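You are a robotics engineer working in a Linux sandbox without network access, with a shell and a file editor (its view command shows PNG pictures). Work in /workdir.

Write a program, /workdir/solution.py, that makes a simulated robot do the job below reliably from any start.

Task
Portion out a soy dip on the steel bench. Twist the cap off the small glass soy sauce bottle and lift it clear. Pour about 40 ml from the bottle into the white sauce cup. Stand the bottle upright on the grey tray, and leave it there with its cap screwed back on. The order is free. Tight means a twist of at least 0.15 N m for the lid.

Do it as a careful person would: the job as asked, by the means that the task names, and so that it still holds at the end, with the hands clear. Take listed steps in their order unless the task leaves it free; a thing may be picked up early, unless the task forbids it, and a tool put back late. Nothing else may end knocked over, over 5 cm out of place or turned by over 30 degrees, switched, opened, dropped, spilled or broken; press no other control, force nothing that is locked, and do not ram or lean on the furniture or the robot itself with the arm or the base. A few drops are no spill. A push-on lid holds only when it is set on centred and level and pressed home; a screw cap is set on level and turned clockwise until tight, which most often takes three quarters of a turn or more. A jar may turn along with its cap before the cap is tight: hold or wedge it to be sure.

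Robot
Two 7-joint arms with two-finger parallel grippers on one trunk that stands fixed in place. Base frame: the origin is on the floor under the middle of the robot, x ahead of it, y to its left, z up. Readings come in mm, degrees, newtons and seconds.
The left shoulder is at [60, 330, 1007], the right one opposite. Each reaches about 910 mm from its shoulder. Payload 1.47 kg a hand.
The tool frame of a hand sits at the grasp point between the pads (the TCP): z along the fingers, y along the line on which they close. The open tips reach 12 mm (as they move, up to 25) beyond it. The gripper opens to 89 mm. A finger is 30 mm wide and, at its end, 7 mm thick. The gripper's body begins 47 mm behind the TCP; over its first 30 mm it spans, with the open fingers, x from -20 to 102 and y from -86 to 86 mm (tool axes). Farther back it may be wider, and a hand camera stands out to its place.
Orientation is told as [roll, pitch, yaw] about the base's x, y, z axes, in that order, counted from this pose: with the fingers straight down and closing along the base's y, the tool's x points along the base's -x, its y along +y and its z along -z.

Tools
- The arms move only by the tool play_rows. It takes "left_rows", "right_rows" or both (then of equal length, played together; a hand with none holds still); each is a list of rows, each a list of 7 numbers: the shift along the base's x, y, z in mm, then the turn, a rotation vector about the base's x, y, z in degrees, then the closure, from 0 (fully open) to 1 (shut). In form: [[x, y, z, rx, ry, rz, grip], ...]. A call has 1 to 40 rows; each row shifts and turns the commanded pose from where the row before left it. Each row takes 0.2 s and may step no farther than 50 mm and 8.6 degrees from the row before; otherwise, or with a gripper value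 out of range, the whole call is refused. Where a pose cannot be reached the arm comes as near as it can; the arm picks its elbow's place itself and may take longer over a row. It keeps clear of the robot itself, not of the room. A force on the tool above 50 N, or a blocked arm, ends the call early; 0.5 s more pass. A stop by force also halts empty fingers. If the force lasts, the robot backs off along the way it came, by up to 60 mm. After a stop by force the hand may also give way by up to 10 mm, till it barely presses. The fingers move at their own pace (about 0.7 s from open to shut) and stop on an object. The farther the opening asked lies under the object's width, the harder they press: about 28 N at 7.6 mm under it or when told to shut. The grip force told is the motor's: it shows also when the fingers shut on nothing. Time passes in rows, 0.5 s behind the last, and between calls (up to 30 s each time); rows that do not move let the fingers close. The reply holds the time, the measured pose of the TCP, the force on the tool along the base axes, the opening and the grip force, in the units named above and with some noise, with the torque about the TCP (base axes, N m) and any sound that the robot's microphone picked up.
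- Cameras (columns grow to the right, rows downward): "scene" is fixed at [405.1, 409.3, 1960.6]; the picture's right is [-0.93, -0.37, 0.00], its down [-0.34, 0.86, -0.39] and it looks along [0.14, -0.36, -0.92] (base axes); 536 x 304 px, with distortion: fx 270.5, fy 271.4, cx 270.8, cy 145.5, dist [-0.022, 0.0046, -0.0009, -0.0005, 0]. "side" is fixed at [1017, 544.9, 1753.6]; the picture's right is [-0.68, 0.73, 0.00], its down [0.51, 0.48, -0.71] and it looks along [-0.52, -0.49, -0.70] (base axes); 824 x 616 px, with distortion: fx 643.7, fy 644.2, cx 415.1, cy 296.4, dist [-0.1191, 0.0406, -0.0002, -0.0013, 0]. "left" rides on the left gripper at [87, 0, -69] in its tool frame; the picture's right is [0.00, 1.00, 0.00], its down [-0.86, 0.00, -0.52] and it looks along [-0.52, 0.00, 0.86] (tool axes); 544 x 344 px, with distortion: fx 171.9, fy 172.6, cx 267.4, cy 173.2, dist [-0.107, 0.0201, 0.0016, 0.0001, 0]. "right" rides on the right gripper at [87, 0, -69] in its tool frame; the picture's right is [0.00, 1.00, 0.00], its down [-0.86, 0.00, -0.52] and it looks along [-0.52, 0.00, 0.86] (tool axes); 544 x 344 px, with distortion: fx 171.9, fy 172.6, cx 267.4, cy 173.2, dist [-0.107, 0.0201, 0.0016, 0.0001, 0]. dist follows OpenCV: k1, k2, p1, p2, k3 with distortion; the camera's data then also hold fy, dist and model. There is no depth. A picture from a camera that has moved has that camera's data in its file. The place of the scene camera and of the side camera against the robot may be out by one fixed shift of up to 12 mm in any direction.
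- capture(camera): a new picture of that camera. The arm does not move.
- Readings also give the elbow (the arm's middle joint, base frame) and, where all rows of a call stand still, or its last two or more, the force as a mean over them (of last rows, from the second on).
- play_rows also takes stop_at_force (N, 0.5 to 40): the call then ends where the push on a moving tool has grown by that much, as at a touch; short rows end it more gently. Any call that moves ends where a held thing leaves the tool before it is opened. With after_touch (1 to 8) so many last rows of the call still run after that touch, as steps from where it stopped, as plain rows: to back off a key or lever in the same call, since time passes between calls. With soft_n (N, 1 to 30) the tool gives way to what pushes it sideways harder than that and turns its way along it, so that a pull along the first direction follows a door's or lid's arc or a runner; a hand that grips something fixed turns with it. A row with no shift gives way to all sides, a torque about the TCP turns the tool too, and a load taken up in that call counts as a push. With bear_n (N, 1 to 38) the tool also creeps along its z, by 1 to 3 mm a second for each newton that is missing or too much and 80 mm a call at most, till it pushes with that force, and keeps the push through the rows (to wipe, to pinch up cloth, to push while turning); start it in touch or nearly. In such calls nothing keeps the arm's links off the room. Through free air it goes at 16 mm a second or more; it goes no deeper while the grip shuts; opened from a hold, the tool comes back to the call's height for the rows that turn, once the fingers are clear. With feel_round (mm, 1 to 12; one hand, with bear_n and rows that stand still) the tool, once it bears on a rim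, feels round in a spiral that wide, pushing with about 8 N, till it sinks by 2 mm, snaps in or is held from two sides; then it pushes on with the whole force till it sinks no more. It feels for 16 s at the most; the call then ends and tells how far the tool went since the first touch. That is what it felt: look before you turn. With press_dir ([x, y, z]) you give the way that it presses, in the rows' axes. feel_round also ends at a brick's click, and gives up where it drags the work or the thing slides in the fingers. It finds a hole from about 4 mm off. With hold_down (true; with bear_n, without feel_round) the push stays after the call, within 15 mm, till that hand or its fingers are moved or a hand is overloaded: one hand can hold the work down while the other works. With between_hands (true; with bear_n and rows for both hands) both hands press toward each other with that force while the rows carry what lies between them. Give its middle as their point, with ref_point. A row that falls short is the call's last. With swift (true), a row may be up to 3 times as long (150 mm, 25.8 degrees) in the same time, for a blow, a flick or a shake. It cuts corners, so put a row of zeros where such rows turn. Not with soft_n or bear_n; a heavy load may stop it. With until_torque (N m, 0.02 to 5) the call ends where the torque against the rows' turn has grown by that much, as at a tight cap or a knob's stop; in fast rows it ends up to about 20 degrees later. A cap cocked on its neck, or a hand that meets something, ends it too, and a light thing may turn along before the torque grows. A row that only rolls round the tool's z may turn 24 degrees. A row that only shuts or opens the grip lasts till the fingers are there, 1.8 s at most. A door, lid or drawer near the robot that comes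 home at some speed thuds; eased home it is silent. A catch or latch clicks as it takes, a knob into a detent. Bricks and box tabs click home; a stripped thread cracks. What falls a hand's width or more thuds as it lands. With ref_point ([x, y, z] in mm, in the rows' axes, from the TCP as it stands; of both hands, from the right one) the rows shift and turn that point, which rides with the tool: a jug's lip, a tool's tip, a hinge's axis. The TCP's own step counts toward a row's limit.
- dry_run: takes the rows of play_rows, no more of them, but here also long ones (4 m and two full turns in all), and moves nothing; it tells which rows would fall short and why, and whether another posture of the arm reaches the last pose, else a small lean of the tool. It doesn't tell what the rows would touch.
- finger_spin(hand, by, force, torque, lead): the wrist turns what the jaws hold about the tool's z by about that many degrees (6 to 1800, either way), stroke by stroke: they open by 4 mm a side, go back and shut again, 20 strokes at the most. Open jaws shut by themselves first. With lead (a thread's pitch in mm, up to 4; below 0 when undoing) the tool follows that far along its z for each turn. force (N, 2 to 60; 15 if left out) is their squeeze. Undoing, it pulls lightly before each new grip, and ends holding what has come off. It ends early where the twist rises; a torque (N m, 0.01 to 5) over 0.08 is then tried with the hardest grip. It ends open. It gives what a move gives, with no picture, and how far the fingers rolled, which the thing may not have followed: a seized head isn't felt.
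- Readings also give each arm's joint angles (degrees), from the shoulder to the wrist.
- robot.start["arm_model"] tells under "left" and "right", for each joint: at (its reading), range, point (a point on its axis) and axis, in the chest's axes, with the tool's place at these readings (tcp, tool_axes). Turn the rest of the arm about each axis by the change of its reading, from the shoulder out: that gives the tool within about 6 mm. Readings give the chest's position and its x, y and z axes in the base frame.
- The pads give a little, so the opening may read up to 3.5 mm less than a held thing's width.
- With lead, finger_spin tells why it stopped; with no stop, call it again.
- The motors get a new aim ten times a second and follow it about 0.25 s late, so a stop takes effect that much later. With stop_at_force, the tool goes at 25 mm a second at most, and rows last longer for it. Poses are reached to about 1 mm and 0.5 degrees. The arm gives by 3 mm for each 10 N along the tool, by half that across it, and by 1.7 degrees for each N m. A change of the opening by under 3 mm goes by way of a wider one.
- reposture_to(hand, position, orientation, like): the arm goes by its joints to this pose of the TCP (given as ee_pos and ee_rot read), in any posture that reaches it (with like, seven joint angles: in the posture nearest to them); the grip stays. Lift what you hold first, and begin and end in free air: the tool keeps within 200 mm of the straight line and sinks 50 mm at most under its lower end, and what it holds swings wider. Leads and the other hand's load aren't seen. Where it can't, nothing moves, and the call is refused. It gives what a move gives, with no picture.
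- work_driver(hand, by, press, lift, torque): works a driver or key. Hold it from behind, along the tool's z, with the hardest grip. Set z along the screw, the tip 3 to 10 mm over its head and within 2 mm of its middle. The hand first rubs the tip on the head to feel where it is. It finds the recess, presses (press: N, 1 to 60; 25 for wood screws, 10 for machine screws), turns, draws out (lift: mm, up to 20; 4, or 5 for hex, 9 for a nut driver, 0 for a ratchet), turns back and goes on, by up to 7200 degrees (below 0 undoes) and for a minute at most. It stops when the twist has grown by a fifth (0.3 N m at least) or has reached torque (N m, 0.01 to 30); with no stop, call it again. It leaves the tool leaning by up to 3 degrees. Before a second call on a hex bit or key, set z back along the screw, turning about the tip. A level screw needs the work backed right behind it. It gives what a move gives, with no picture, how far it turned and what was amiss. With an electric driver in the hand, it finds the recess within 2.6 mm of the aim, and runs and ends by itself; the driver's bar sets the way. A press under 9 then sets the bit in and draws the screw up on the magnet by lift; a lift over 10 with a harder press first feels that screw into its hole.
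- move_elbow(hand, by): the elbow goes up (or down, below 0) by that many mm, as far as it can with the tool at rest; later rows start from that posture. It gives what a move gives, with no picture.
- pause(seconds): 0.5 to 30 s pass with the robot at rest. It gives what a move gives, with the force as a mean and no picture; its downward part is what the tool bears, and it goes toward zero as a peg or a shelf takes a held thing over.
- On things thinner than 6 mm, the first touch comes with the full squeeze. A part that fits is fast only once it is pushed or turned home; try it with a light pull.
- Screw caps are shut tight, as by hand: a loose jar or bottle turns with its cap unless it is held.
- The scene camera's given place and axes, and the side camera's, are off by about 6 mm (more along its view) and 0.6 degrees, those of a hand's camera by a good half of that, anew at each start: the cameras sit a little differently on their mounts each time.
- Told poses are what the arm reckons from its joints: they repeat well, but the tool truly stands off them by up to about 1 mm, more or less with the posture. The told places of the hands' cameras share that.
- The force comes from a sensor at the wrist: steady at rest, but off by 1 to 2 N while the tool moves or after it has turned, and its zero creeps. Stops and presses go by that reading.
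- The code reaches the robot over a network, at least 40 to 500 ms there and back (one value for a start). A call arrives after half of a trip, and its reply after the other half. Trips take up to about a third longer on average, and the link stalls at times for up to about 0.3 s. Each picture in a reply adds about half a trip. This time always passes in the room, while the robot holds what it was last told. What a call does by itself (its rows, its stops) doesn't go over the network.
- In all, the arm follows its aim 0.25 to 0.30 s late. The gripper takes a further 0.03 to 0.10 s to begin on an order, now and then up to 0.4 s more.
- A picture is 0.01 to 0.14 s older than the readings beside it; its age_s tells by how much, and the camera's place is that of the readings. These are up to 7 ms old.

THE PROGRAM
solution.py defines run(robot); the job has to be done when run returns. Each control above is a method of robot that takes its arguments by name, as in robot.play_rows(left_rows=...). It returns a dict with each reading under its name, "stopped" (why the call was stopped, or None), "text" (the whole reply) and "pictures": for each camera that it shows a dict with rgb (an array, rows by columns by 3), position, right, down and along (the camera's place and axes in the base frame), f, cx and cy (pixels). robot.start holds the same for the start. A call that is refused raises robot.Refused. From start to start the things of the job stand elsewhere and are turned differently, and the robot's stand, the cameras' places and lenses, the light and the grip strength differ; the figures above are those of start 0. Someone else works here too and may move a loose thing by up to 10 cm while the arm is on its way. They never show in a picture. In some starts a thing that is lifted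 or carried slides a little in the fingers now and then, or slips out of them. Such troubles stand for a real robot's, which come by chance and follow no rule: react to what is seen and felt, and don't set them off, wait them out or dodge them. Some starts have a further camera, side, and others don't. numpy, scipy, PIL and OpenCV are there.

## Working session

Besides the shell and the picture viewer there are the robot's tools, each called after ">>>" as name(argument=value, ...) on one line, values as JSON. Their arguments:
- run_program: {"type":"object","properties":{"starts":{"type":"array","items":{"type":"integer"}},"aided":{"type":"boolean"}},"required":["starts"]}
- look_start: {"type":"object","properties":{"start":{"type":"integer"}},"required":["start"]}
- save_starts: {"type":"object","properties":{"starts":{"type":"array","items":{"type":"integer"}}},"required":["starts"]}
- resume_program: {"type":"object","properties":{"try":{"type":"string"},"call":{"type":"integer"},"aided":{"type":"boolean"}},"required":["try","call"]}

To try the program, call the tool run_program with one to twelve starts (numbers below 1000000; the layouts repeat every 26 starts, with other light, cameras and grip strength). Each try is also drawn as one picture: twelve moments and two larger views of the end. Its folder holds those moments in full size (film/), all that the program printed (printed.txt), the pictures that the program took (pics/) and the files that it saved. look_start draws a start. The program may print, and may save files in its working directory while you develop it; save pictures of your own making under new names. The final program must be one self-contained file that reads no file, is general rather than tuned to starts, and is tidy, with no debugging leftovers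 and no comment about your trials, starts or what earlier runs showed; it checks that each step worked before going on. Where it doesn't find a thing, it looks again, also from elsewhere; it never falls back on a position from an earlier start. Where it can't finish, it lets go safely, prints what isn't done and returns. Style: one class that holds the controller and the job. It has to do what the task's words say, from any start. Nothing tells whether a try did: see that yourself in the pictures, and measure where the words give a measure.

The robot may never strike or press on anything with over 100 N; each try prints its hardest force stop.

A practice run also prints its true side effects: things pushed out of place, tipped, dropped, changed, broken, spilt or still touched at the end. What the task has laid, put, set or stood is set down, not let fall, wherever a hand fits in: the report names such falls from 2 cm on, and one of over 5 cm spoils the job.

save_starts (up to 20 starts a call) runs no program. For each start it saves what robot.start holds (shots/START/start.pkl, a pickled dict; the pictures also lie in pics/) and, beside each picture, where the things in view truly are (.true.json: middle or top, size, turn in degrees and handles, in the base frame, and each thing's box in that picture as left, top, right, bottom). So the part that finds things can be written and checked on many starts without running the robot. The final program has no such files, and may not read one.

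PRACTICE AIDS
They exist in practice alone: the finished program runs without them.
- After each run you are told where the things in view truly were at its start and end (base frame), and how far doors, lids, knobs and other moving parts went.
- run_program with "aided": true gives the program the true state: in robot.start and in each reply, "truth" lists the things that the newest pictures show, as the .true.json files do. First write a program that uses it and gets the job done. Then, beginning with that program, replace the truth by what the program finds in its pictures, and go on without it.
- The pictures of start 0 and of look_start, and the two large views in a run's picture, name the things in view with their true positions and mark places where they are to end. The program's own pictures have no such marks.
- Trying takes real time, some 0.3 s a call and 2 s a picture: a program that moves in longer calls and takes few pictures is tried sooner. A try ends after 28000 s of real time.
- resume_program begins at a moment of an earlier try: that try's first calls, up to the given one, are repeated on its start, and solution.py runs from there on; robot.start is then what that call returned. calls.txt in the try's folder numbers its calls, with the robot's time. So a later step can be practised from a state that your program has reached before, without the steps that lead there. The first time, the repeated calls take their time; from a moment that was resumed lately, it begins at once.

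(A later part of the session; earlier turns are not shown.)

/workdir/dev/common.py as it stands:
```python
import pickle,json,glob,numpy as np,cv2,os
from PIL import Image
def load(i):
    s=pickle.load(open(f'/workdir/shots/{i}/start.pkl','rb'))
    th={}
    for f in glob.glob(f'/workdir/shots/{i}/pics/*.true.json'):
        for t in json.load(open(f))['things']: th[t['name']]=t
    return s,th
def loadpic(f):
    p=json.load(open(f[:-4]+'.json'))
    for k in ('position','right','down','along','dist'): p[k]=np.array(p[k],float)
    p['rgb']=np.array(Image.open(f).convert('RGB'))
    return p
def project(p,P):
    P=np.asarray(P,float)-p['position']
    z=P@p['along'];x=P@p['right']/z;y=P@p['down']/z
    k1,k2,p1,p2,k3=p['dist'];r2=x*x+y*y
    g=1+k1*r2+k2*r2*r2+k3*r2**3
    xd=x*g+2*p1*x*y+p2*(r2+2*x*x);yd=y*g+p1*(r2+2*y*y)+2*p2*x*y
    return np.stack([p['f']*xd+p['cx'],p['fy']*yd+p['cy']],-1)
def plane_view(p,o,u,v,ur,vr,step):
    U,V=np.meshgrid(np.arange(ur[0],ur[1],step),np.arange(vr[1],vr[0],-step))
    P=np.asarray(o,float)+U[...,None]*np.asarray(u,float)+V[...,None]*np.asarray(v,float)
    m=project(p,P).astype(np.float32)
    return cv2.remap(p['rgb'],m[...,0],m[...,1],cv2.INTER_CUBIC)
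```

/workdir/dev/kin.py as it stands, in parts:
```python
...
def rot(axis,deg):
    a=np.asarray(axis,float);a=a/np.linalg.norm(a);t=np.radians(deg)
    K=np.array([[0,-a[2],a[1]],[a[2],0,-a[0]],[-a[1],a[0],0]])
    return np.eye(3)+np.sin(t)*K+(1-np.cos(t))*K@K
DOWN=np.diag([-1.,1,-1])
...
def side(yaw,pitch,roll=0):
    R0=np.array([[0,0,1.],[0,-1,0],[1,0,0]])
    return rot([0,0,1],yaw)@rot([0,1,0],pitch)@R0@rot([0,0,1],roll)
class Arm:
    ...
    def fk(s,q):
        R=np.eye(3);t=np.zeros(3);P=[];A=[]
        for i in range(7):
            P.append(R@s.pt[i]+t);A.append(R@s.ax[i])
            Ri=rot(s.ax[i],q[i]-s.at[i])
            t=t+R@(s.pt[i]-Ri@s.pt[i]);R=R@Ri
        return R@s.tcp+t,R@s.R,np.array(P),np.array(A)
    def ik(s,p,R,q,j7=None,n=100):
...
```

View /workdir/v/m1.png

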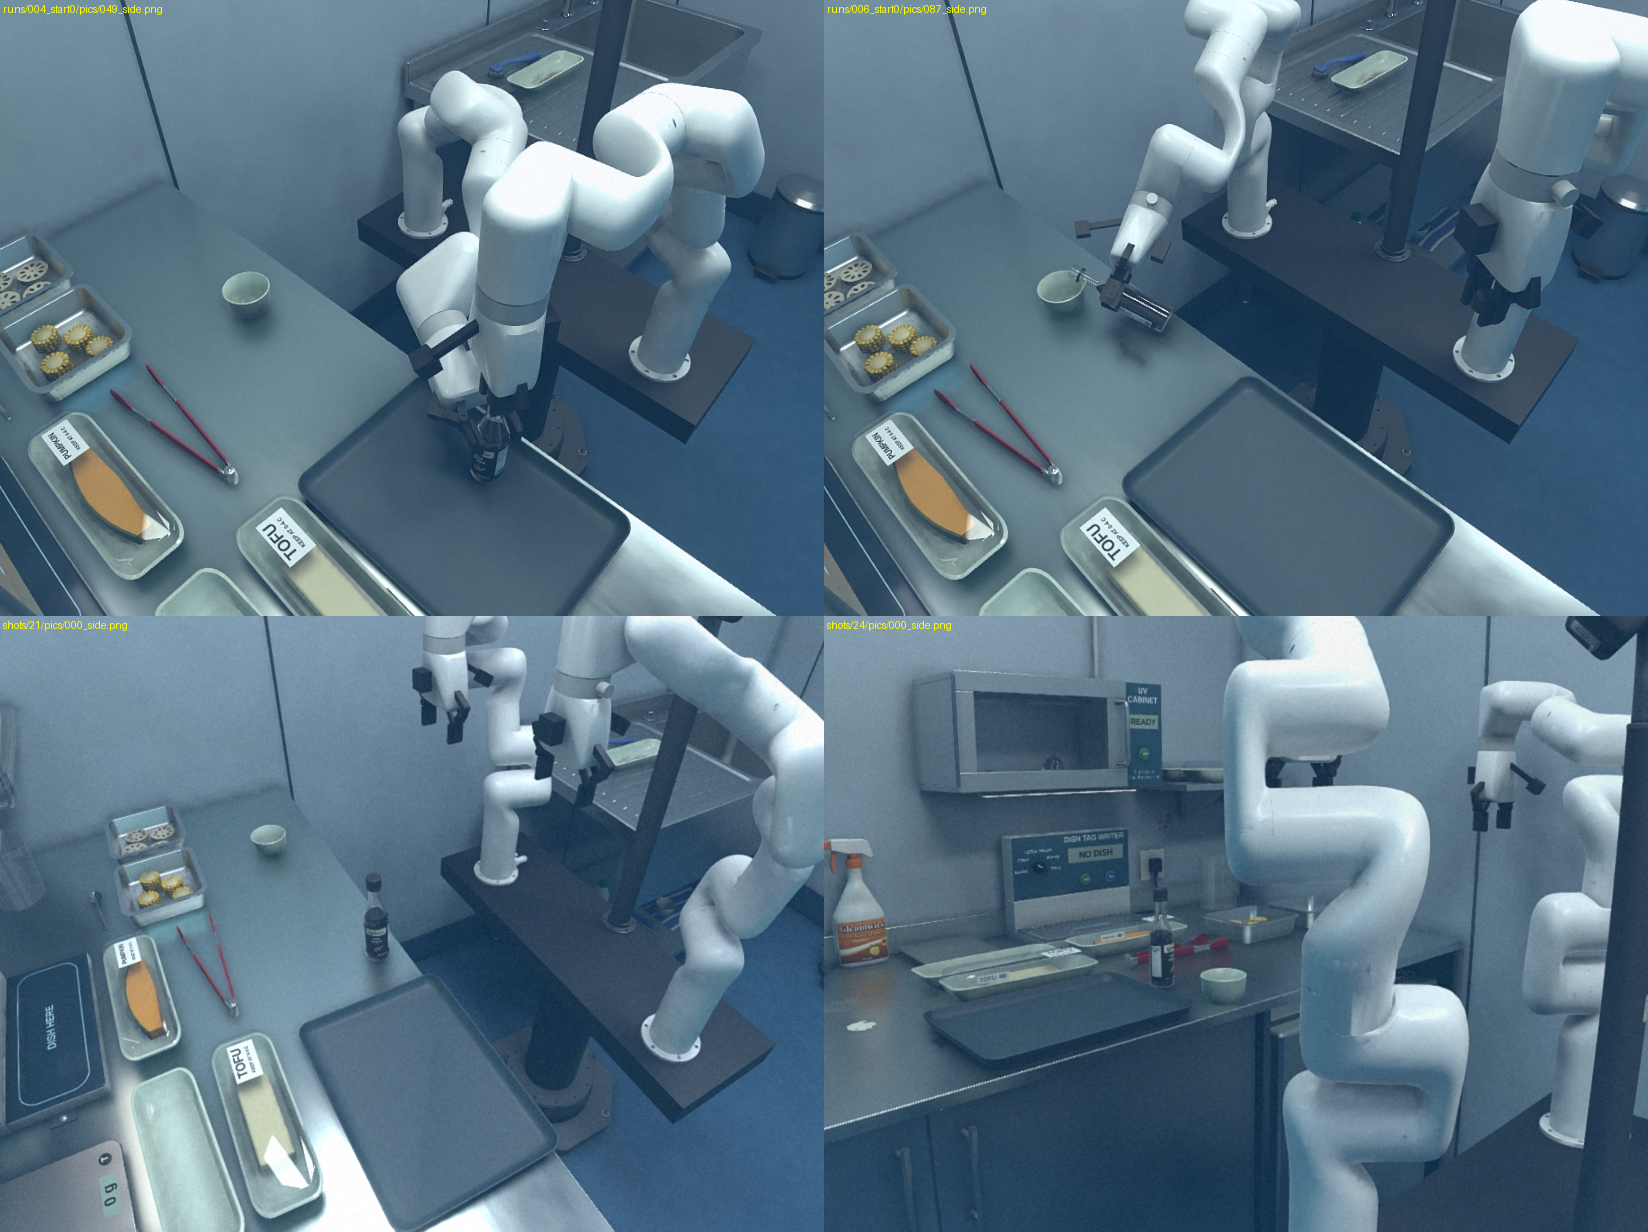

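```bash
cd /workdir && cat > dev/sim2.py <<'E'
import sys;sys.path.insert(0,'dev')
from common import *
from kin import *
np.set_printoptions(precision=0,suppress=True,linewidth=220)
s,th=load(0)
A=Arm(s['arm_model']['right'],np.array(s['chest position']))
UP=np.array([0,0,1.])
def hd(y): return np.array([np.cos(np.radians(y)),np.sin(np.radians(y)),0])
def bear(p): return np.degrees(np.arctan2(p[1]+330,p[0]-60))
def follow(q,wps,verb=False):
    mw=1e9;me=0;ml=1e9;mdq=0;my=1e9;ms=9
    for p1,R1 in wps:
        p0,R0,_,_=A.fk(q);rv=Rot.from_matrix(R1@R0.T).as_rotvec()
        L=max(np.linalg.norm(p1-p0)/25,np.linalg.norm(rv)/0.1);n=int(L)+1
        for t in np.arange(1,n+1)/n:
            q0=q
            q,e=A.ik(p0+(p1-p0)*t,Rot.from_rotvec(rv*t).as_matrix()@R0,q,n=8)
            pp,_,P,X=A.fk(q);mw=min(mw,P[4][2]-940);me=max(me,e);ml=min(ml,np.minimum(q-A.range[:,0],A.range[:,1]-q).min());mdq=max(mdq,abs(q-q0).max()*n/max(L,.3))
            my=min(my,P[3:,1].min())
            ms=min(ms,np.linalg.svd(np.r_[np.cross(X,pp-P).T/300,X.T])[1][-1])
        if verb:print('     ',q,P[3],P[4],'%.2f'%ms)
    return q,'w%3.0f e%2.0f l%2.0f dq%2.0f y%4.0f s%.2f'%(mw,me,ml,mdq,my,ms)
def pour(c,y,t,spin=30):
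    a=hd(y);l=np.cross(UP,a);ax=rot(a,t)@UP
    R=rot(ax,-spin*min(1,t/60))@rot(a,t)@side(y,5)
    T=np.radians(t)
    m=c+l*np.interp(t,[35,75],[60,10])+UP*max(80,np.interp(t,[35,70],[50,25])+183*np.cos(T)+23*np.sin(T))
    return m-105*ax,R
def pick(b,y):
    a=hd(y);B=b+84*UP
    return [(B-150*a+150*UP,side(y,15)),(B-110*a+20*UP,side(y,10)),(B-60*a,side(y,10)),(B,side(y,10)),(B+60*UP,side(y,10))]
def spot(t):
    w=np.array([min(t[0],610),t[1],944]);w[1]=min(w[1],-330+np.sqrt(835**2-(w[0]-60)**2));return w
if __name__=='__main__':
  q0,e=A.ik(np.array([600,-170,1250.]),side(28,15),[97,-31,-54,105,112,-26,-135])
  for i in [0,1,2,5,6,7,16,18,20,21,23,24]:
    s,th=load(i);b,c=[np.r_[th[n]['centre'][:2],940] for n in('soy sauce bottle','sauce cup')];w=spot(th['service tray']['centre'])
    print(i,b,c,w)
    yw=bear(w)+12;W=[(w+140*UP,side(yw,10)),(w+78*UP,side(yw,5)),(w+130*UP,side(yw,5))]
    for dy in(0,30,15):
        q,m=follow(q0,pick(b,bear(b)+dy));q2,m2=follow(q,W)
        print('  pick',dy,m,q,'|',m2,q2)
    for dy in(0,15,30,45):
        P=[pour(c,bear(c)+dy,t) for t in(35,50,65,80,95)]
        q,m=follow(q2,P);q3,m2=follow(q,P[::-1]+W[::-1][:2])
        print('  pour',dy,m,q,'|',m2,q3)
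E
python3 dev/sim2.py
```

```text
0 [577.  53. 940.] [ 633. -220.  940.] [610. 298. 944.]
  pick 0 w201 e35 l 0 dq24 y-441 s0.05 [  25.    5.   11.  114.  175.   18. -175.] | w178 e 0 l 1 dq25 y-280 s0.04 [  28.   50.   36.   58.  137.    6. -165.]
  pick 30 w199 e 8 l 0 dq17 y-547 s0.05 [ 139.  -56.  -82.  108.  103.   -7. -158.] | w169 e333 l 0 dq 8 y-415 s0.11 [ 175.  -42. -134.   78.  156.   14. -175.]
  pick 15 w189 e 0 l19 dq13 y-494 s0.11 [  70.    5.  -37.  117.  137.   28. -141.] | w153 e 0 l27 dq11 y-259 s0.20 [  66.   46.  -28.   68.  140.   26. -124.]
  pour 0 w200 e44 l 0 dq16 y-275 s0.07 [ 75.   7. -52. 112. 170.  -3. -65.] | w109 e 0 l 0 dq11 y-275 s0.07 [ 89.  76. -79.  76. 164.  45. -94.]
  pour 15 w203 e64 l 0 dq18 y-396 s0.00 [112. -19. -87. 116. 171.  -6. -94.] | w129 e10 l 0 dq 9 y-396 s0.02 [  84.   62.  -61.   74.  156.   40. -110.]
  pour 30 w203 e 2 l 0 dq10 y-486 s0.14 [ 110.  -41.  -82.  114.  162.  -17. -107.] | w156 e 0 l 2 dq11 y-486 s0.13 [  63.   48.  -24.   70.  147.   29. -134.]
  pour 45 w203 e 0 l29 dq16 y-448 s0.10 [ 68. -21. -58. 136.  64.  35.  -7.] | w151 e 0 l27 dq21 y-463 s0.07 [  68.   49.  -32.   71.  148.   31. -129.]
1 [558. -10. 940.] [ 637. -120.  940.] [575. 327. 944.]
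  pick 0 w189 e 0 l 2 dq14 y-444 s0.05 [ -39.  -16.   70.  126.  166.   21. -153.] | w146 e 0 l 5 dq16 y-266 s0.10 [-104.  -49.  139.   69.  143.   30. -117.]
  pick 30 w200 e 2 l 0 dq12 y-585 s0.08 [ 123.  -50.  -77.  119.  112.   -1. -161.] | w167 e354 l 0 dq 8 y-459 s0.15 [ 175.  -40. -133.   81.  157.   16. -175.]
  pick 15 w194 e 0 l18 dq14 y-534 s0.11 [  54.   -6.  -24.  127.  140.   26. -148.] | w161 e 0 l27 dq12 y-314 s0.16 [  59.   43.  -12.   66.  138.   21. -132.]
  pour 0 w207 e64 l 0 dq21 y-257 s0.08 [ 56.  11. -24. 105. 168.  -5. -64.] | w111 e 0 l 0 dq16 y-257 s0.08 [ 92.  75. -78.  76. 163.  44. -96.]
  pour 15 w212 e246 l 0 dq20 y-332 s0.07 [ 50.   1. -16. 122. 111.   9. -17.] | w131 e 7 l 0 dq27 y-298 s0.07 [  86.   61.  -59.   74.  155.   39. -111.]
  pour 30 w212 e 0 l15 dq18 y-342 s0.11 [ 65.  -6. -39. 129.  89.  26. -11.] | w161 e 0 l15 dq18 y-344 s0.11 [  60.   46.  -14.   69.  146.   26. -139.]
  pour 45 w211 e 0 l32 dq10 y-362 s0.22 [ 43.  -5. -28. 128.  77.  48. -13.] | w162 e 0 l30 dq10 y-363 s0.20 [  59.   46.  -13.   69.  145.   26. -140.]
2 [795. -56. 940.] [ 667. -235.  940.] [610. 298. 944.]
  pick 0 w194 e 0 l 0 dq24 y-416 s0.04 [  39.   35.  -23.   75.  162.    8. -150.] | w169 e 0 l14 dq15 y-214 s0.13 [  45.   44.    6.   64.  136.   16. -142.]
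  pick 30 w191 e215 l 0 dq14 y-494 s0.03 [ 175.  -86.  -42.   35.   90.  -48. -175.] | w117 e233 l 0 dq13 y-338 s0.08 [175. -73. -94.  82.  25. -29. -97.]
  pick 15 w201 e 0 l 0 dq16 y-446 s0.09 [ 166.  -44. -128.   71.  135.   -0. -169.] | w169 e333 l 0 dq 2 y-337 s0.14 [ 175.  -42. -134.   78.  156.   14. -175.]
  pour 0 w223 e400 l 0 dq12 y-339 s0.03 [ 175.   -4. -175.  110.  175.   -8.  -99.] | w169 e400 l 0 dq13 y-339 s0.03 [ 175.  -45. -136.   82.  156.   21. -175.]
  pour 15 w224 e294 l 0 dq34 y-331 s0.02 [ 149.   -1. -126.  122.  111.    8.  -18.] | w131 e285 l 0 dq34 y-334 s0.00 [  83.   61.  -59.   74.  155.   39. -111.]
  pour 30 w216 e 0 l 1 dq16 y-347 s0.14 [ 154.    6. -142.  129.   93.   33.  -11.] | w169 e304 l 0 dq14 y-340 s0.12 [ 175.  -45. -136.   82.  156.   21. -175.]
  pour 45 w226 e 0 l 3 dq12 y-527 s0.23 [ 119.  -61.  -83.  100.  151.  -37. -119.] | w169 e304 l 0 dq18 y-527 s0.14 [ 175.  -45. -136.   82.  156.   21. -175.]
5 [807. 118. 940.] [ 686. -153.  940.] [610. 298. 944.]
  pick 0 w194 e474 l 0 dq46 y-426 s0.03 [ 175.  -25. -174.   87.  175.   12. -175.] | w169 e333 l 0 dq 2 y-337 s0.19 [ 175.  -42. -134.   78.  156.   14. -175.]
  pick 30 w121 e454 l 0 dq24 y-454 s0.00 [ 175.  -90.  -28.   25.   93.  -41. -175.] | w-228 e1528 l 0 dq56 y-425 s0.10 [ 175. -116.  175.   -3.  175.  -95. -175.]
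  pick 15 w179 e195 l 0 dq28 y-438 s0.02 [ 175.  -59. -122.   63.   44.   -9.  -90.] | w112 e227 l 0 dq 3 y-310 s0.14 [175. -73. -94.  82.  25. -29. -95.]
  pour 0 w162 e16 l 0 dq 8 y-339 s0.28 [170. -99. -53.  98.  37. -87. -38.] | w108 e207 l 0 dq 6 y-339 s0.26 [175. -81. -94.  84.  15. -31. -93.]
  pour 15 w165 e 0 l 3 dq 8 y-396 s0.28 [ 160. -100.  -52.  107.   53.  -80.  -48.] | w109 e208 l 0 dq 4 y-396 s0.26 [175. -81. -93.  84.  15. -31. -94.]
  pour 30 w166 e 0 l 5 dq 7 y-477 s0.27 [146. -92. -57. 107.  79. -64. -63.] | w109 e209 l 0 dq 5 y-478 s0.26 [175. -81. -93.  84.  15. -31. -94.]
  pour 45 w168 e 0 l 5 dq 9 y-543 s0.14 [137. -80. -68.  94. 118. -52. -98.] | w108 e210 l 0 dq11 y-542 s0.11 [175. -81. -94.  84.  15. -31. -93.]
6 [ 612. -172.  940.] [ 698. -288.  940.] [610. 298. 944.]
  pick 0 w182 e 0 l 7 dq24 y-441 s0.03 [ -54.  -25.   68.  130.  160.   24. -140.] | w141 e 0 l14 dq 9 y-219 s0.24 [-103.  -51.  133.   70.  144.   32. -113.]
  pick 30 w199 e 0 l 1 dq15 y-617 s0.07 [ 101.  -49.  -74.  123.  113.    1. -160.] | w169 e333 l 0 dq 8 y-506 s0.16 [ 175.  -42. -134.   78.  156.   14. -175.]
  pick 15 w195 e 0 l19 dq20 y-545 s0.09 [  31.   -9.  -17.  130.  140.   26. -149.] | w168 e 0 l24 dq14 y-336 s0.13 [  46.   44.    4.   64.  136.   16. -141.]
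  pour 0 w199 e86 l 0 dq24 y-283 s0.09 [ 27.  15. -12.  98. 171.  -7. -68.] | w110 e 0 l 0 dq16 y-283 s0.09 [ 89.  76. -79.  76. 163.  45. -95.]
  pour 15 w218 e82 l 0 dq20 y-311 s0.08 [  6.   5.  12. 117. 108.   8. -15.] | w133 e 2 l 0 dq22 y-311 s0.08 [  82.   59.  -57.   74.  155.   38. -113.]
  pour 30 w215 e 0 l12 dq16 y-327 s0.12 [ 25.   0. -17. 124.  90.  29. -10.] | w168 e 0 l12 dq16 y-328 s0.12 [  46.   46.    3.   67.  144.   22. -149.]
  pour 45 w213 e 0 l28 dq10 y-344 s0.20 [ 15.   1. -17. 123.  78.  50. -13.] | w169 e 0 l26 dq10 y-344 s0.17 [  46.   46.    3.   67.  144.   22. -149.]
7 [786. -91. 940.] [ 575. -252.  940.] [610. 252. 944.]
  pick 0 w200 e12 l 0 dq31 y-409 s0.05 [  30.   29.  -14.   81.  171.    9. -165.] | w175 e 0 l 5 dq11 y-247 s0.14 [  35.   36.   14.   76.  143.   18. -154.]
  pick 30 w198 e134 l 0 dq13 y-509 s0.10 [ 162.  -89.  -51.   55.   91.  -44. -175.] | w126 e142 l 0 dq 7 y-385 s0.12 [ 175.  -76.  -88.   87.   27.  -33. -102.]
  pick 15 w201 e 0 l 0 dq15 y-454 s0.10 [ 161.  -39. -129.   79.  139.    3. -170.] | w172 e256 l 0 dq 2 y-354 s0.16 [ 175.  -38. -134.   83.  156.   15. -175.]
  pour 0 w225 e288 l 0 dq26 y-312 s0.10 [ 152.   11. -128.  125.  168.   -2.  -59.] | w110 e 1 l 0 dq15 y-282 s0.10 [ 94.  75. -82.  88. 165.  50. -95.]
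  pour 15 w226 e70 l 0 dq24 y-322 s0.11 [ 175.   19. -151.  141.  114.   14.  -13.] | w110 e 0 l 0 dq14 y-300 s0.14 [ 95.  76. -82.  88. 165.  50. -95.]
  pour 30 w212 e 3 l 0 dq12 y-336 s0.16 [ 175.   24. -163.  147.   94.   35.   -9.] | w133 e 0 l 0 dq10 y-308 s0.17 [  88.   57.  -64.   86.  157.   44. -113.]
  pour 45 w212 e 0 l 2 dq19 y-353 s0.09 [ 147.   26. -152.  145.   84.   65.  -15.] | w136 e 0 l19 dq10 y-329 s0.22 [  87.   56.  -62.   86.  156.   43. -115.]
16 [747. -45. 940.] [ 605. -439.  940.] [610. 252. 944.]
  pick 0 w201 e17 l 0 dq30 y-419 s0.04 [  32.   24.  -10.   87.  175.   11. -171.] | w175 e 0 l 2 dq11 y-249 s0.13 [  33.   36.   18.   76.  144.   17. -156.]
  pick 30 w201 e79 l 0 dq16 y-513 s0.11 [ 158.  -88.  -58.   69.   91.  -41. -175.] | w126 e142 l 0 dq 6 y-395 s0.12 [ 175.  -76.  -88.   87.   27.  -33. -102.]
  pick 15 w162 e 0 l30 dq17 y-451 s0.10 [  70.   38.  -64.   98.  137.   41. -112.] | w143 e 0 l21 dq 8 y-156 s0.28 [  83.   47.  -55.   83.  148.   37. -116.]
  pour 0 w183 e24 l 0 dq 9 y-320 s0.07 [ 97.   6. -96. 117. 174.  -3. -68.] | w108 e 0 l 0 dq 9 y-320 s0.07 [ 95.  78. -84.  88. 165.  51. -93.]
  pour 15 w191 e13 l 0 dq23 y-352 s0.08 [ 165.   10. -162.  133.  115.   10.  -18.] | w132 e 5 l 0 dq24 y-352 s0.08 [  89.   58.  -65.   86.  158.   44. -112.]
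  pour 30 w192 e 0 l 0 dq18 y-390 s0.07 [ 169.   16. -175.  140.   92.   30.  -11.] | w172 e236 l 0 dq12 y-390 s0.13 [ 175.  -41. -136.   87.  156.   22. -175.]
  pour 45 w192 e 0 l 0 dq12 y-559 s0.15 [  85.  -51.  -84.  113.  175.  -32. -137.] | w147 e 0 l 0 dq 6 y-559 s0.22 [  79.   48.  -48.   85.  153.   39. -125.]
18 [ 744. -222.  940.] [570. -40. 940.] [610. 281. 944.]
  pick 0 w202 e28 l 0 dq35 y-427 s0.04 [  19.   14.  -11.  102.  175.   16. -175.] | w176 e 0 l 1 dq15 y-297 s0.10 [  33.   43.   23.   67.  139.   12. -156.]
  pick 30 w196 e17 l 0 dq10 y-597 s0.06 [ 127.  -77.  -73.   92.   95.  -26. -171.] | w119 e199 l 0 dq12 y-520 s0.06 [175. -74. -93.  84.  25. -30. -97.]
  pick 15 w179 e 0 l24 dq14 y-476 s0.08 [  52.   19.  -50.  108.  135.   33. -129.] | w154 e 0 l26 dq10 y-262 s0.21 [  68.   43.  -31.   73.  142.   28. -126.]
  pour 0 w206 e41 l 0 dq19 y-257 s0.07 [ 90.   7. -48. 111. 169.  -4. -64.] | w113 e 0 l 0 dq11 y-257 s0.07 [ 91.  73. -78.  81. 163.  46. -97.]
  pour 15 w206 e205 l 0 dq20 y-347 s0.05 [-63.  10. 111. 123. 123.   1. -35.] | w132 e 6 l 0 dq23 y-336 s0.05 [ -95.  -60.  119.   79.  156.   41. -112.]
  pour 30 w206 e 0 l 6 dq11 y-447 s0.12 [130. -44. -78. 116. 141. -18. -87.] | w156 e 0 l 8 dq13 y-447 s0.12 [  66.   45.  -28.   76.  149.   32. -134.]
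  pour 45 w205 e 0 l33 dq12 y-409 s0.16 [ 73. -14. -46. 134.  71.  41. -11.] | w153 e 0 l25 dq12 y-414 s0.16 [  70.   47.  -34.   76.  150.   33. -130.]
20 [ 546. -194.  940.] [775. -95. 940.] [610. 297. 944.]
  pick 0 w 52 e 0 l 2 dq29 y-484 s0.08 [ 72. -15. -50. 158.  13. -50. -18.] | w 50 e 0 l25 dq21 y-369 s0.05 [ 47.  56. -17.  61. -44. -35.  52.]
  pick 30 w198 e 0 l 3 dq21 y-627 s0.04 [  84.  -51.  -62.  136.  114.    1. -159.] | w169 e331 l 0 dq23 y-525 s0.14 [ 175.  -41. -134.   78.  156.   14. -175.]
  pick 15 w194 e 0 l17 dq18 y-578 s0.08 [  21.  -23.   -9.  143.  138.   25. -148.] | w173 e 0 l18 dq17 y-356 s0.10 [  38.   45.   18.   62.  135.   12. -150.]
  pour 0 w212 e57 l 0 dq21 y-225 s0.13 [ 26.  41.   2.  58. 175. -20. -77.] | w107 e 0 l 0 dq 7 y-225 s0.12 [ 90.  78. -81.  76. 164.  45. -93.]
  pour 15 w224 e28 l 0 dq11 y-307 s0.17 [  -3.   42.   39.   66.  175.  -21. -105.] | w142 e 0 l 0 dq10 y-307 s0.15 [  76.   54.  -46.   73.  152.   35. -121.]
  pour 30 w224 e 0 l21 dq10 y-371 s0.12 [ -19.   61.   81.   64.  140.  -37. -105.] | w172 e 0 l21 dq12 y-371 s0.11 [  41.   46.   11.   67.  144.   19. -154.]
  pour 45 w203 e 0 l26 dq11 y-319 s0.17 [-2. 22. 19. 98. 68. 45. -4.] | w174 e 0 l16 dq11 y-319 s0.15 [  36.   47.   18.   66.  143.   17. -159.]
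21 [572. -25. 940.] [ 649. -454.  940.] [610. 271. 944.]
  pick 0 w190 e 0 l 0 dq16 y-443 s0.04 [ -41.  -14.   70.  125.  168.   21. -156.] | w148 e 0 l 4 dq24 y-271 s0.12 [-104.  -45.  137.   77.  145.   32. -120.]
  pick 30 w200 e 2 l 0 dq12 y-587 s0.07 [ 122.  -50.  -78.  118.  111.   -1. -161.] | w171 e288 l 0 dq 8 y-461 s0.15 [ 175.  -40. -134.   81.  156.   15. -175.]
  pick 15 w194 e 0 l18 dq14 y-532 s0.10 [  52.   -5.  -24.  126.  139.   26. -148.] | w163 e 0 l27 dq11 y-311 s0.18 [  57.   39.  -15.   74.  141.   24. -135.]
  pour 0 w187 e101 l 0 dq23 y-334 s0.07 [ 34.   9. -33. 108. 168.  -4. -63.] | w108 e 1 l 0 dq15 y-334 s0.07 [ 93.  77. -82.  84. 165.  48. -94.]
  pour 15 w212 e235 l 0 dq22 y-366 s0.06 [-144.    2.  146.  124.  113.    8.  -20.] | w131 e 6 l 0 dq25 y-366 s0.06 [ -93.  -60.  116.   82.  157.   43. -111.]
  pour 30 w212 e 0 l 4 dq12 y-526 s0.12 [ 92. -44. -82. 112. 144. -19. -91.] | w165 e 0 l 4 dq13 y-526 s0.11 [  54.   41.  -12.   77.  148.   28. -144.]
  pour 45 w211 e 0 l22 dq14 y-445 s0.13 [ 49. -15. -62. 132.  68.  39.  -9.] | w162 e 0 l22 dq15 y-445 s0.12 [  59.   42.  -18.   77.  148.   30. -141.]
23 [ 803. -203.  940.] [ 589. -124.  940.] [610. 298. 944.]
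  pick 0 w201 e15 l 0 dq28 y-422 s0.04 [  20.   26.  -12.   84.  174.   10. -169.] | w176 e 0 l 2 dq21 y-278 s0.07 [  32.   48.   29.   60.  136.    8. -158.]
  pick 30 w200 e104 l 0 dq10 y-551 s0.11 [ 149.  -89.  -55.   63.   91.  -43. -175.] | w117 e235 l 0 dq 6 y-445 s0.13 [175. -73. -94.  82.  25. -29. -97.]
  pick 15 w201 e 0 l 0 dq18 y-467 s0.09 [ 150.  -36. -129.   82.  141.    5. -170.] | w169 e333 l 0 dq 3 y-387 s0.17 [ 175.  -42. -134.   78.  156.   14. -175.]
  pour 0 w216 e280 l 0 dq22 y-314 s0.06 [108.   6. -75. 115. 174.  -3. -69.] | w110 e 0 l 0 dq 7 y-273 s0.06 [ 89.  76. -79.  76. 163.  45. -95.]
  pour 15 w225 e90 l 0 dq28 y-320 s0.07 [ 175.   10. -140.  132.  113.   14.  -15.] | w124 e 0 l 0 dq24 y-296 s0.07 [  86.   65.  -66.   75.  158.   41. -106.]
  pour 30 w214 e 0 l 0 dq19 y-340 s0.13 [ 175.   16. -151.  138.   95.   36.  -11.] | w132 e 0 l 0 dq13 y-302 s0.17 [  82.   60.  -58.   74.  155.   38. -112.]
  pour 45 w227 e 0 l 3 dq12 y-511 s0.23 [ 121.  -57.  -80.  111.  160.  -33. -124.] | w169 e304 l 0 dq21 y-511 s0.09 [ 175.  -45. -136.   82.  156.   21. -175.]
24 [722.  56. 940.] [570.  34. 940.] [610. 298. 944.]
  pick 0 w200 e12 l 0 dq18 y-426 s0.04 [  41.   29.  -12.   80.  172.    9. -166.] | w175 e 0 l 6 dq19 y-214 s0.08 [  34.   47.   25.   61.  135.   10. -154.]
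  pick 30 w197 e141 l 0 dq12 y-484 s0.10 [ 175.  -89.  -51.   54.   91.  -45. -175.] | w118 e235 l 0 dq 7 y-314 s0.08 [175. -73. -94.  82.  25. -29. -97.]
  pick 15 w201 e 0 l 0 dq15 y-444 s0.10 [ 173.  -39. -128.   78.  139.    3. -170.] | w169 e333 l 0 dq 4 y-314 s0.16 [ 175.  -42. -134.   78.  156.   14. -175.]
  pour 0 w225 e390 l 0 dq78 y-314 s0.03 [ 65.  13. -18. 102. 169.  -6. -66.] | w113 e 0 l 0 dq16 y-233 s0.08 [ 89.  73. -76.  76. 162.  44. -98.]
  pour 15 w226 e402 l 0 dq100 y-314 s0.02 [ 79.   3. -31. 120. 109.  11. -15.] | w126 e 0 l 8 dq16 y-274 s0.09 [  85.   64.  -64.   74.  157.   40. -108.]
  pour 30 w227 e 0 l 1 dq17 y-391 s0.12 [ 147.  -40.  -96.  103.  174.  -19. -121.] | w130 e 0 l 1 dq20 y-391 s0.12 [  83.   62.  -60.   74.  156.   39. -110.]
  pour 45 w228 e 0 l 3 dq 7 y-458 s0.23 [ 148.  -58.  -89.   96.  162.  -37. -128.] | w169 e304 l 0 dq12 y-458 s0.21 [ 175.  -45. -136.   82.  156.   21. -175.]
```

```bash
cd /workdir && cat > dev/sim3.py <<'E'
from sim2 import *
def top(y): return rot([0,0,1],y)@DOWN
def pick(b,y):
    a=hd(y);B=b+84*UP;y0=max(y,bear(b)+35);a0=hd(y0)
    H=B-160*a0+150*UP
    return [((np.array([450,-230,1290.])+H+60*UP)/2,side(y0,70)),(H,side(y0,10)),(B-110*a+20*UP,side(y,10)),(B-60*a,side(y,10)),(B,side(y,10)),(B+60*UP,side(y,10))]
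for i in [0,1,2,5,6,7,16,18,20,21,23]:
    s,th=load(i);b,c=[np.r_[th[n]['centre'][:2],940] for n in('soy sauce bottle','sauce cup')];w=spot(th['service tray']['centre'])
    q0,m=follow(np.array(s['right_joint angles']),[(np.array([450,-230,1290.]),top(-25))])
    print(i,b,c,w,q0,m)
    yw=bear(w)+15;W=[(w+140*UP,side(yw,10)),(w+78*UP,side(yw,5)),(w+130*UP,side(yw,5))]
    for dy in(50,35,25,15):
        q,m=follow(q0,pick(b,bear(b)+dy));q2,m2=follow(q,W)
        print('  pick',dy,m,q,'|',m2,q2)
        if dy==25:qq=q2
    for dy in(40,55,70):
        P=[pour(c,bear(c)+dy,t) for t in(35,50,65,80,95)]
        q,m=follow(qq,P);q3,m2=follow(q,P[::-1]+W[::-1][:2])
        print('  pour',dy,m,q,'|',m2,q3)
E
cd dev && python3 sim3.py
```

```text
0 [577.  53. 940.] [ 633. -220.  940.] [610. 298. 944.] [  25.    4.  -12.   56.    1.  121. -141.] w584 e 0 l34 dq 5 y-340 s0.19
  pick 50 w172 e 0 l39 dq 7 y-340 s0.17 [  30.   16.  -12.  106.   95.   68. -120.] | w161 e 0 l35 dq12 y-268 s0.17 [  51.   43.   -4.   66.  131.   22. -131.]
  pick 35 w177 e 0 l39 dq 9 y-372 s0.19 [  45.    9.  -21.  115.  109.   51. -124.] | w157 e 0 l35 dq11 y-267 s0.19 [  56.   43.  -14.   67.  133.   25. -127.]
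  pick 25 w184 e 0 l34 dq 9 y-372 s0.19 [  46.    5.  -17.  117.  120.   38. -131.] | w159 e 0 l35 dq11 y-272 s0.19 [  54.   43.  -10.   67.  132.   24. -129.]
  pick 15 w193 e 0 l22 dq12 y-372 s0.19 [  44.    4.  -10.  117.  138.   27. -144.] | w162 e 0 l32 dq12 y-273 s0.17 [  49.   43.   -2.   66.  130.   21. -133.]
  pour 40 w208 e 0 l28 dq13 y-383 s0.14 [ 54. -15. -42. 136.  75.  34. -10.] | w158 e 0 l28 dq14 y-387 s0.14 [  54.   46.  -11.   70.  140.   28. -137.]
  pour 55 w208 e 0 l37 dq 8 y-382 s0.23 [ 27.  -7. -28. 130.  68.  61. -16.] | w159 e 0 l35 dq 8 y-384 s0.21 [  54.   46.  -10.   70.  140.   28. -137.]
  pour 70 w207 e 0 l42 dq 8 y-397 s0.24 [ 20.   3. -30. 119.  62.  83. -24.] | w159 e 0 l36 dq 8 y-397 s0.21 [  53.   46.  -10.   70.  139.   28. -137.]
1 [558. -10. 940.] [ 637. -120.  940.] [575. 327. 944.] [  24.    4.  -10.   56.    1.  121. -141.] w597 e 0 l34 dq 3 y-318 s0.19
  pick 50 w175 e 0 l39 dq 6 y-396 s0.18 [  29.    7.  -17.  117.   94.   69. -122.] | w161 e 0 l35 dq12 y-295 s0.17 [  53.   43.   -4.   66.  131.   22. -132.]
  pick 35 w180 e 0 l39 dq 8 y-404 s0.19 [  48.   -1.  -28.  125.  107.   50. -127.] | w156 e 0 l34 dq11 y-306 s0.20 [  60.   44.  -16.   67.  133.   26. -127.]
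  pick 25 w186 e 0 l32 dq 8 y-404 s0.19 [  46.   -4.  -20.  127.  120.   37. -134.] | w159 e 0 l36 dq11 y-312 s0.18 [  57.   43.   -9.   67.  132.   24. -129.]
  pick 15 w194 e 0 l21 dq13 y-406 s0.19 [  40.   -5.  -10.  127.  139.   27. -146.] | w164 e 0 l28 dq13 y-311 s0.16 [  49.   43.    3.   65.  129.   20. -134.]
  pour 40 w209 e 0 l31 dq12 y-354 s0.18 [ 46.  -6. -28. 129.  80.  41. -12.] | w159 e 0 l31 dq12 y-355 s0.18 [  56.   46.   -9.   70.  139.   28. -137.]
  pour 55 w208 e 0 l41 dq 8 y-358 s0.23 [ 31.  -1. -23. 124.  71.  64. -16.] | w159 e 0 l36 dq 8 y-359 s0.21 [  56.   46.   -9.   69.  139.   28. -138.]
  pour 70 w208 e 0 l43 dq 8 y-345 s0.24 [ 25.   9. -26. 112.  64.  85. -23.] | w160 e 0 l36 dq 8 y-345 s0.21 [  56.   46.   -9.   69.  139.   28. -138.]
2 [795. -56. 940.] [ 667. -235.  940.] [610. 298. 944.] [  55.    5.  -46.   56.    4.  121. -144.] w550 e 0 l31 dq 9 y-371 s0.14
  pick 50 w153 e 0 l35 dq11 y-408 s0.06 [  24.   47.  -31.   65.  108.   74. -104.] | w153 e 0 l33 dq10 y-245 s0.21 [  62.   44.  -22.   68.  135.   28. -124.]
  pick 35 w157 e 0 l35 dq11 y-344 s0.11 [  41.   42.  -45.   80.  120.   61. -107.] | w146 e 0 l29 dq 9 y-204 s0.24 [  70.   47.  -36.   70.  139.   32. -117.]
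  pick 25 w160 e 0 l35 dq11 y-344 s0.11 [  48.   39.  -46.   84.  125.   47. -109.] | w146 e 0 l30 dq 9 y-194 s0.24 [  69.   47.  -36.   70.  138.   32. -118.]
  pick 15 w166 e 0 l34 dq11 y-344 s0.11 [  52.   38.  -45.   85.  132.   33. -113.] | w148 e 0 l30 dq 9 y-186 s0.23 [  68.   47.  -34.   69.  138.   31. -119.]
  pour 40 w195 e 0 l30 dq20 y-541 s0.06 [121. -72. -70. 108. 118. -41. -86.] | w147 e 0 l29 dq21 y-541 s0.06 [  68.   50.  -34.   72.  145.   35. -125.]
  pour 55 w195 e 0 l36 dq 9 y-415 s0.25 [ 53.  -1. -56. 124.  70.  63. -16.] | w145 e 0 l29 dq 9 y-420 s0.24 [  71.   51.  -38.   72.  146.   37. -123.]
  pour 70 w195 e 0 l37 dq 7 y-405 s0.24 [ 41.  14. -57. 112.  69.  91. -25.] | w145 e 0 l29 dq 7 y-405 s0.23 [  71.   51.  -38.   72.  146.   36. -123.]
5 [807. 118. 940.] [ 686. -153.  940.] [610. 298. 944.] [  26.    4.  -13.   56.    1.  121. -141.] w547 e 0 l34 dq 6 y-337 s0.19
  pick 50 w114 e52 l 0 dq13 y-304 s0.00 [ 14.  80.  69.  14.   5.  55. -76.] | w-223 e1333 l 0 dq124 y-410 s0.00 [ 29.  96. 147.  49.  49. -40. 174.]
  pick 35 w141 e 0 l36 dq15 y-306 s0.06 [ 27.  62.  -9.  36.  92.  44. -91.] | w163 e 0 l33 dq13 y-203 s0.16 [  47.   43.    2.   66.  130.   20. -134.]
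  pick 25 w150 e 0 l36 dq15 y-306 s0.06 [ 31.  55.  -9.  47.  98.  31. -97.] | w163 e 0 l33 dq13 y-192 s0.16 [  47.   43.    2.   66.  130.   20. -134.]
  pick 15 w159 e 0 l36 dq15 y-306 s0.06 [ 35.  54.  -7.  48. 102.  16. -99.] | w164 e 0 l32 dq13 y-181 s0.15 [  46.   43.    3.   65.  129.   20. -135.]
  pour 40 w212 e 0 l32 dq11 y-325 s0.20 [ 23.   2. -10. 122.  82.  44. -11.] | w164 e 0 l32 dq11 y-325 s0.19 [  46.   46.    2.   68.  137.   24. -143.]
  pour 55 w212 e 0 l40 dq 8 y-332 s0.21 [ 15.   6. -11. 116.  72.  64. -15.] | w164 e 0 l32 dq 8 y-332 s0.19 [  46.   46.    2.   68.  137.   24. -143.]
  pour 70 w212 e 0 l42 dq 8 y-347 s0.22 [ 10.  15. -14. 104.  64.  84. -21.] | w164 e 0 l32 dq 8 y-347 s0.19 [  46.   46.    2.   68.  137.   24. -143.]
6 [ 612. -172.  940.] [ 698. -288.  940.] [610. 298. 944.] [  61.    6.  -53.   56.    5.  121. -144.] w574 e 0 l31 dq 9 y-393 s0.13
  pick 50 w154 e 0 l35 dq 7 y-573 s0.12 [ 100.  -52.  -83.  124.   45.   24. -105.] | w118 e232 l 0 dq 5 y-540 s0.16 [175. -72. -95.  81.  26. -24. -96.]
  pick 35 w116 e 0 l30 dq 8 y-611 s0.12 [102. -64. -79. 137.  13.  -8. -76.] | w101 e229 l 0 dq 5 y-563 s0.23 [175. -71. -98.  82.  22. -23. -90.]
  pick 25 w110 e 0 l21 dq 8 y-604 s0.12 [104. -60. -78. 141.  16. -24. -72.] | w102 e229 l 0 dq 5 y-546 s0.23 [175. -71. -98.  82.  22. -23. -90.]
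  pick 15 w 99 e 0 l16 dq12 y-586 s0.12 [110. -53. -79. 143.  19. -39. -66.] | w102 e229 l 0 dq 5 y-516 s0.23 [175. -71. -98.  82.  22. -23. -90.]
  pour 40 w158 e 0 l 5 dq 6 y-569 s0.21 [123. -81. -66. 103. 106. -51. -83.] | w105 e194 l 0 dq 6 y-567 s0.20 [175. -80. -95.  83.  14. -26. -91.]
  pour 55 w159 e 0 l 5 dq 7 y-566 s0.22 [ 96. -21. -95. 121.  53.  47.  -7.] | w111 e194 l 0 dq 8 y-567 s0.16 [175. -81. -93.  83.  17. -26. -96.]
  pour 70 w159 e 0 l 6 dq 7 y-558 s0.27 [ 104.  -31. -105.  110.   35.   62.   -6.] | w111 e194 l 0 dq 7 y-551 s0.24 [175. -81. -93.  83.  17. -26. -96.]
7 [786. -91. 940.] [ 575. -252.  940.] [610. 252. 944.] [  36.    4.  -24.   56.    2.  121. -142.] w597 e 0 l33 dq 6 y-363 s0.18
  pick 50 w158 e 0 l37 dq 9 y-435 s0.10 [  17.   40.  -20.   72.  100.   70. -108.] | w164 e 0 l32 dq10 y-274 s0.20 [  52.   35.   -9.   79.  137.   27. -136.]
  pick 35 w164 e 0 l38 dq10 y-367 s0.15 [  32.   34.  -32.   86.  113.   55. -112.] | w159 e 0 l30 dq 9 y-243 s0.23 [  60.   36.  -21.   80.  138.   30. -131.]
  pick 25 w169 e 0 l38 dq10 y-367 s0.15 [  36.   30.  -30.   89.  120.   41. -117.] | w160 e 0 l30 dq 9 y-237 s0.22 [  59.   36.  -19.   80.  138.   30. -132.]
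  pick 15 w177 e 0 l34 dq10 y-367 s0.15 [  39.   29.  -28.   89.  131.   28. -124.] | w161 e 0 l31 dq 9 y-232 s0.22 [  57.   35.  -16.   80.  138.   29. -133.]
  pour 40 w210 e 0 l24 dq 7 y-556 s0.20 [  97.  -56.  -69.  125.  149.  -27. -104.] | w161 e 0 l24 dq 7 y-556 s0.20 [  56.   39.  -16.   82.  144.   33. -140.]
  pour 55 w210 e 0 l25 dq 9 y-462 s0.21 [ 32. -23. -35. 142.  60.  55. -12.] | w158 e 0 l25 dq 9 y-467 s0.21 [  62.   40.  -24.   83.  145.   36. -136.]
  pour 70 w209 e 0 l32 dq 7 y-422 s0.28 [ 25. -10. -38. 131.  55.  79. -22.] | w159 e 0 l30 dq 7 y-422 s0.27 [  60.   39.  -21.   83.  145.   35. -138.]
16 [747. -45. 940.] [ 605. -439.  940.] [610. 252. 944.] [  35.    4.  -23.   56.    2.  121. -142.] w596 e 0 l33 dq 5 y-360 s0.18
  pick 50 w161 e 0 l37 dq 8 y-404 s0.11 [  22.   36.  -20.   79.  100.   70. -111.] | w163 e 0 l31 dq 9 y-261 s0.21 [  53.   35.  -11.   79.  137.   27. -135.]
  pick 35 w166 e 0 l38 dq10 y-344 s0.15 [  38.   29.  -32.   91.  113.   55. -115.] | w159 e 0 l30 dq 9 y-236 s0.23 [  61.   36.  -23.   80.  139.   31. -131.]
  pick 25 w172 e 0 l38 dq10 y-344 s0.15 [  42.   26.  -31.   95.  120.   41. -119.] | w159 e 0 l30 dq 9 y-233 s0.23 [  60.   36.  -21.   80.  138.   30. -131.]
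  pick 15 w180 e 0 l31 dq10 y-344 s0.15 [  44.   25.  -28.   94.  132.   28. -128.] | w161 e 0 l31 dq 9 y-231 s0.22 [  57.   36.  -17.   80.  138.   29. -133.]
  pour 40 w208 e 0 l18 dq 6 y-562 s0.21 [  84.  -53.  -76.  117.  156.  -27. -113.] | w160 e 0 l18 dq 6 y-562 s0.21 [  58.   39.  -19.   83.  144.   34. -139.]
  pour 55 w208 e 0 l31 dq10 y-473 s0.18 [ 28. -18. -49. 136.  60.  53. -12.] | w157 e 0 l30 dq 9 y-474 s0.17 [  63.   40.  -26.   83.  145.   36. -135.]
  pour 70 w208 e 0 l35 dq 7 y-535 s0.26 [ 22.  -3. -54. 124.  58.  81. -23.] | w158 e 0 l30 dq 7 y-535 s0.26 [  62.   40.  -24.   83.  145.   36. -136.]
18 [ 744. -222.  940.] [570. -40. 940.] [610. 281. 944.] [  64.    6.  -58.   56.    6.  121. -145.] w594 e 0 l30 dq10 y-404 s0.12
  pick 50 w163 e 0 l33 dq 9 y-527 s0.08 [  32.   34.  -53.   95.  111.   83. -113.] | w147 e 0 l28 dq 8 y-367 s0.25 [  72.   45.  -39.   75.  140.   34. -119.]
  pick 35 w115 e 0 l34 dq 9 y-598 s0.10 [117. -63. -91. 111.  11.  -2. -76.] | w 98 e188 l 0 dq 4 y-532 s0.24 [175. -70. -98.  84.  20. -24. -87.]
  pick 25 w110 e 0 l34 dq 9 y-588 s0.10 [120. -59. -92. 115.  15. -17. -73.] | w 99 e187 l 0 dq 4 y-515 s0.24 [175. -70. -98.  84.  21. -24. -88.]
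  pick 15 w103 e 0 l34 dq 9 y-578 s0.10 [125. -54. -95. 117.  19. -31. -70.] | w101 e186 l 0 dq 4 y-490 s0.23 [175. -71. -97.  84.  21. -24. -89.]
  pour 40 w158 e 0 l 5 dq 8 y-508 s0.20 [140. -80. -64. 117. 107. -47. -76.] | w102 e157 l 0 dq 7 y-510 s0.19 [175. -79. -96.  86.  12. -26. -89.]
  pour 55 w158 e 0 l 5 dq 8 y-550 s0.20 [ 94. -21. -70. 131.  54.  47.  -8.] | w108 e156 l 0 dq 9 y-547 s0.19 [175. -80. -94.  85.  15. -27. -94.]
  pour 70 w159 e 0 l 6 dq 8 y-550 s0.24 [111. -26. -91. 121.  40.  64. -10.] | w110 e156 l 0 dq 7 y-545 s0.24 [175. -81. -93.  85.  16. -27. -95.]
20 [ 546. -194.  940.] [775. -95. 940.] [610. 297. 944.] [  67.    7.  -61.   56.    7.  121. -146.] w586 e 0 l29 dq11 y-421 s0.11
  pick 50 w134 e 0 l34 dq 7 y-607 s0.10 [ 86. -65. -74. 140.  24.  18. -89.] | w107 e228 l 0 dq 6 y-588 s0.21 [175. -71. -97.  82.  23. -24. -92.]
  pick 35 w102 e 0 l19 dq 8 y-614 s0.11 [ 86. -66. -74. 151.   1.  -8. -64.] | w 96 e228 l 0 dq 6 y-586 s0.25 [175. -70. -99.  82.  21. -23. -88.]
  pick 25 w 96 e 0 l 9 dq 9 y-603 s0.11 [ 88. -58. -71. 155.   6. -24. -59.] | w 97 e227 l 0 dq 6 y-563 s0.25 [175. -70. -99.  82.  21. -23. -88.]
  pick 15 w 83 e 0 l 3 dq14 y-575 s0.11 [ 90. -47. -69. 157.  10. -39. -51.] | w 96 e227 l 0 dq 6 y-521 s0.25 [175. -70. -99.  82.  21. -23. -88.]
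  pour 40 w159 e 0 l 5 dq20 y-460 s0.05 [ 160.  -26. -135.  101.   59.   31.    2.] | w173 e272 l 0 dq28 y-375 s0.06 [ 175.  -49. -131.   78.  146.   16. -175.]
  pour 55 w160 e 0 l 6 dq 8 y-482 s0.26 [ 148.  -35. -126.   95.   41.   47.    3.] | w110 e190 l 0 dq 8 y-477 s0.22 [175. -81. -94.  83.  16. -26. -95.]
  pour 70 w160 e 0 l 6 dq 7 y-490 s0.27 [ 149.  -45. -126.   80.   28.   67.    2.] | w109 e191 l 0 dq 7 y-487 s0.25 [175. -81. -94.  83.  16. -26. -94.]
21 [572. -25. 940.] [ 649. -454.  940.] [610. 271. 944.] [  61.    6.  -54.   56.    5.  121. -144.] w584 e 0 l31 dq 9 y-401 s0.13
  pick 50 w170 e 0 l35 dq 7 y-478 s0.12 [ 121.  -33.  -95.  117.   69.   39. -118.] | w174 e249 l 0 dq15 y-432 s0.07 [ 175.  -45. -128.   76.  145.   10. -175.]
  pick 35 w137 e 0 l35 dq 8 y-591 s0.12 [121. -63. -78. 131.  31.  -7. -92.] | w108 e163 l 0 dq 6 y-505 s0.21 [175. -72. -95.  85.  23. -25. -92.]
  pick 25 w131 e 0 l26 dq 8 y-590 s0.12 [125. -64. -77. 135.  31. -25. -89.] | w108 e163 l 0 dq 6 y-493 s0.21 [175. -72. -95.  85.  23. -25. -92.]
  pick 15 w120 e 0 l22 dq12 y-584 s0.12 [131. -62. -78. 136.  30. -41. -83.] | w108 e162 l 0 dq 6 y-470 s0.21 [175. -72. -95.  85.  23. -25. -92.]
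  pour 40 w159 e 0 l 4 dq 6 y-611 s0.27 [106. -90. -58. 114.  97. -59. -74.] | w106 e134 l 0 dq 5 y-611 s0.27 [175. -80. -94.  87.  14. -27. -92.]
  pour 55 w160 e 0 l 5 dq 8 y-601 s0.16 [ 57. -16. -76. 127.  59.  51. -11.] | w111 e134 l 0 dq10 y-609 s0.09 [175. -81. -92.  87.  16. -27. -96.]
  pour 70 w160 e 0 l 5 dq 6 y-583 s0.25 [ 75. -26. -96. 118.  40.  64. -10.] | w113 e135 l 0 dq 7 y-585 s0.19 [175. -82. -91.  87.  17. -28. -97.]
23 [ 803. -203.  940.] [ 589. -124.  940.] [610. 298. 944.] [  62.    6.  -55.   56.    6.  121. -145.] w550 e 0 l30 dq10 y-408 s0.12
  pick 50 w157 e 0 l33 dq 8 y-511 s0.10 [  22.   43.  -43.   77.  112.   79. -107.] | w149 e 0 l31 dq 9 y-351 s0.23 [  66.   46.  -30.   69.  137.   30. -120.]
  pick 35 w131 e 0 l34 dq12 y-568 s0.08 [131. -60. -99.  94.  26.   5. -87.] | w106 e227 l 0 dq 4 y-486 s0.21 [175. -71. -97.  82.  23. -24. -92.]
  pick 25 w131 e 0 l34 dq12 y-567 s0.08 [133. -60. -97.  98.  30. -12. -89.] | w109 e226 l 0 dq 4 y-478 s0.20 [175. -71. -97.  82.  24. -24. -93.]
  pick 15 w126 e 0 l34 dq12 y-559 s0.08 [138. -61. -96.  99.  32. -27. -89.] | w111 e226 l 0 dq 3 y-462 s0.19 [175. -72. -96.  81.  24. -24. -93.]
  pour 40 w163 e 0 l 5 dq 8 y-542 s0.25 [132. -86. -59. 122. 100. -54. -70.] | w106 e194 l 0 dq 6 y-544 s0.24 [175. -80. -95.  83.  15. -26. -92.]
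  pour 55 w164 e 0 l 6 dq10 y-564 s0.17 [ 75. -21. -61. 134.  55.  49.  -9.] | w111 e194 l 0 dq11 y-561 s0.14 [175. -81. -93.  83.  17. -26. -96.]
  pour 70 w165 e 0 l 6 dq 8 y-557 s0.20 [ 93. -22. -85. 124.  43.  66. -13.] | w113 e195 l 0 dq 7 y-551 s0.20 [175. -81. -93.  83.  17. -26. -97.]
```

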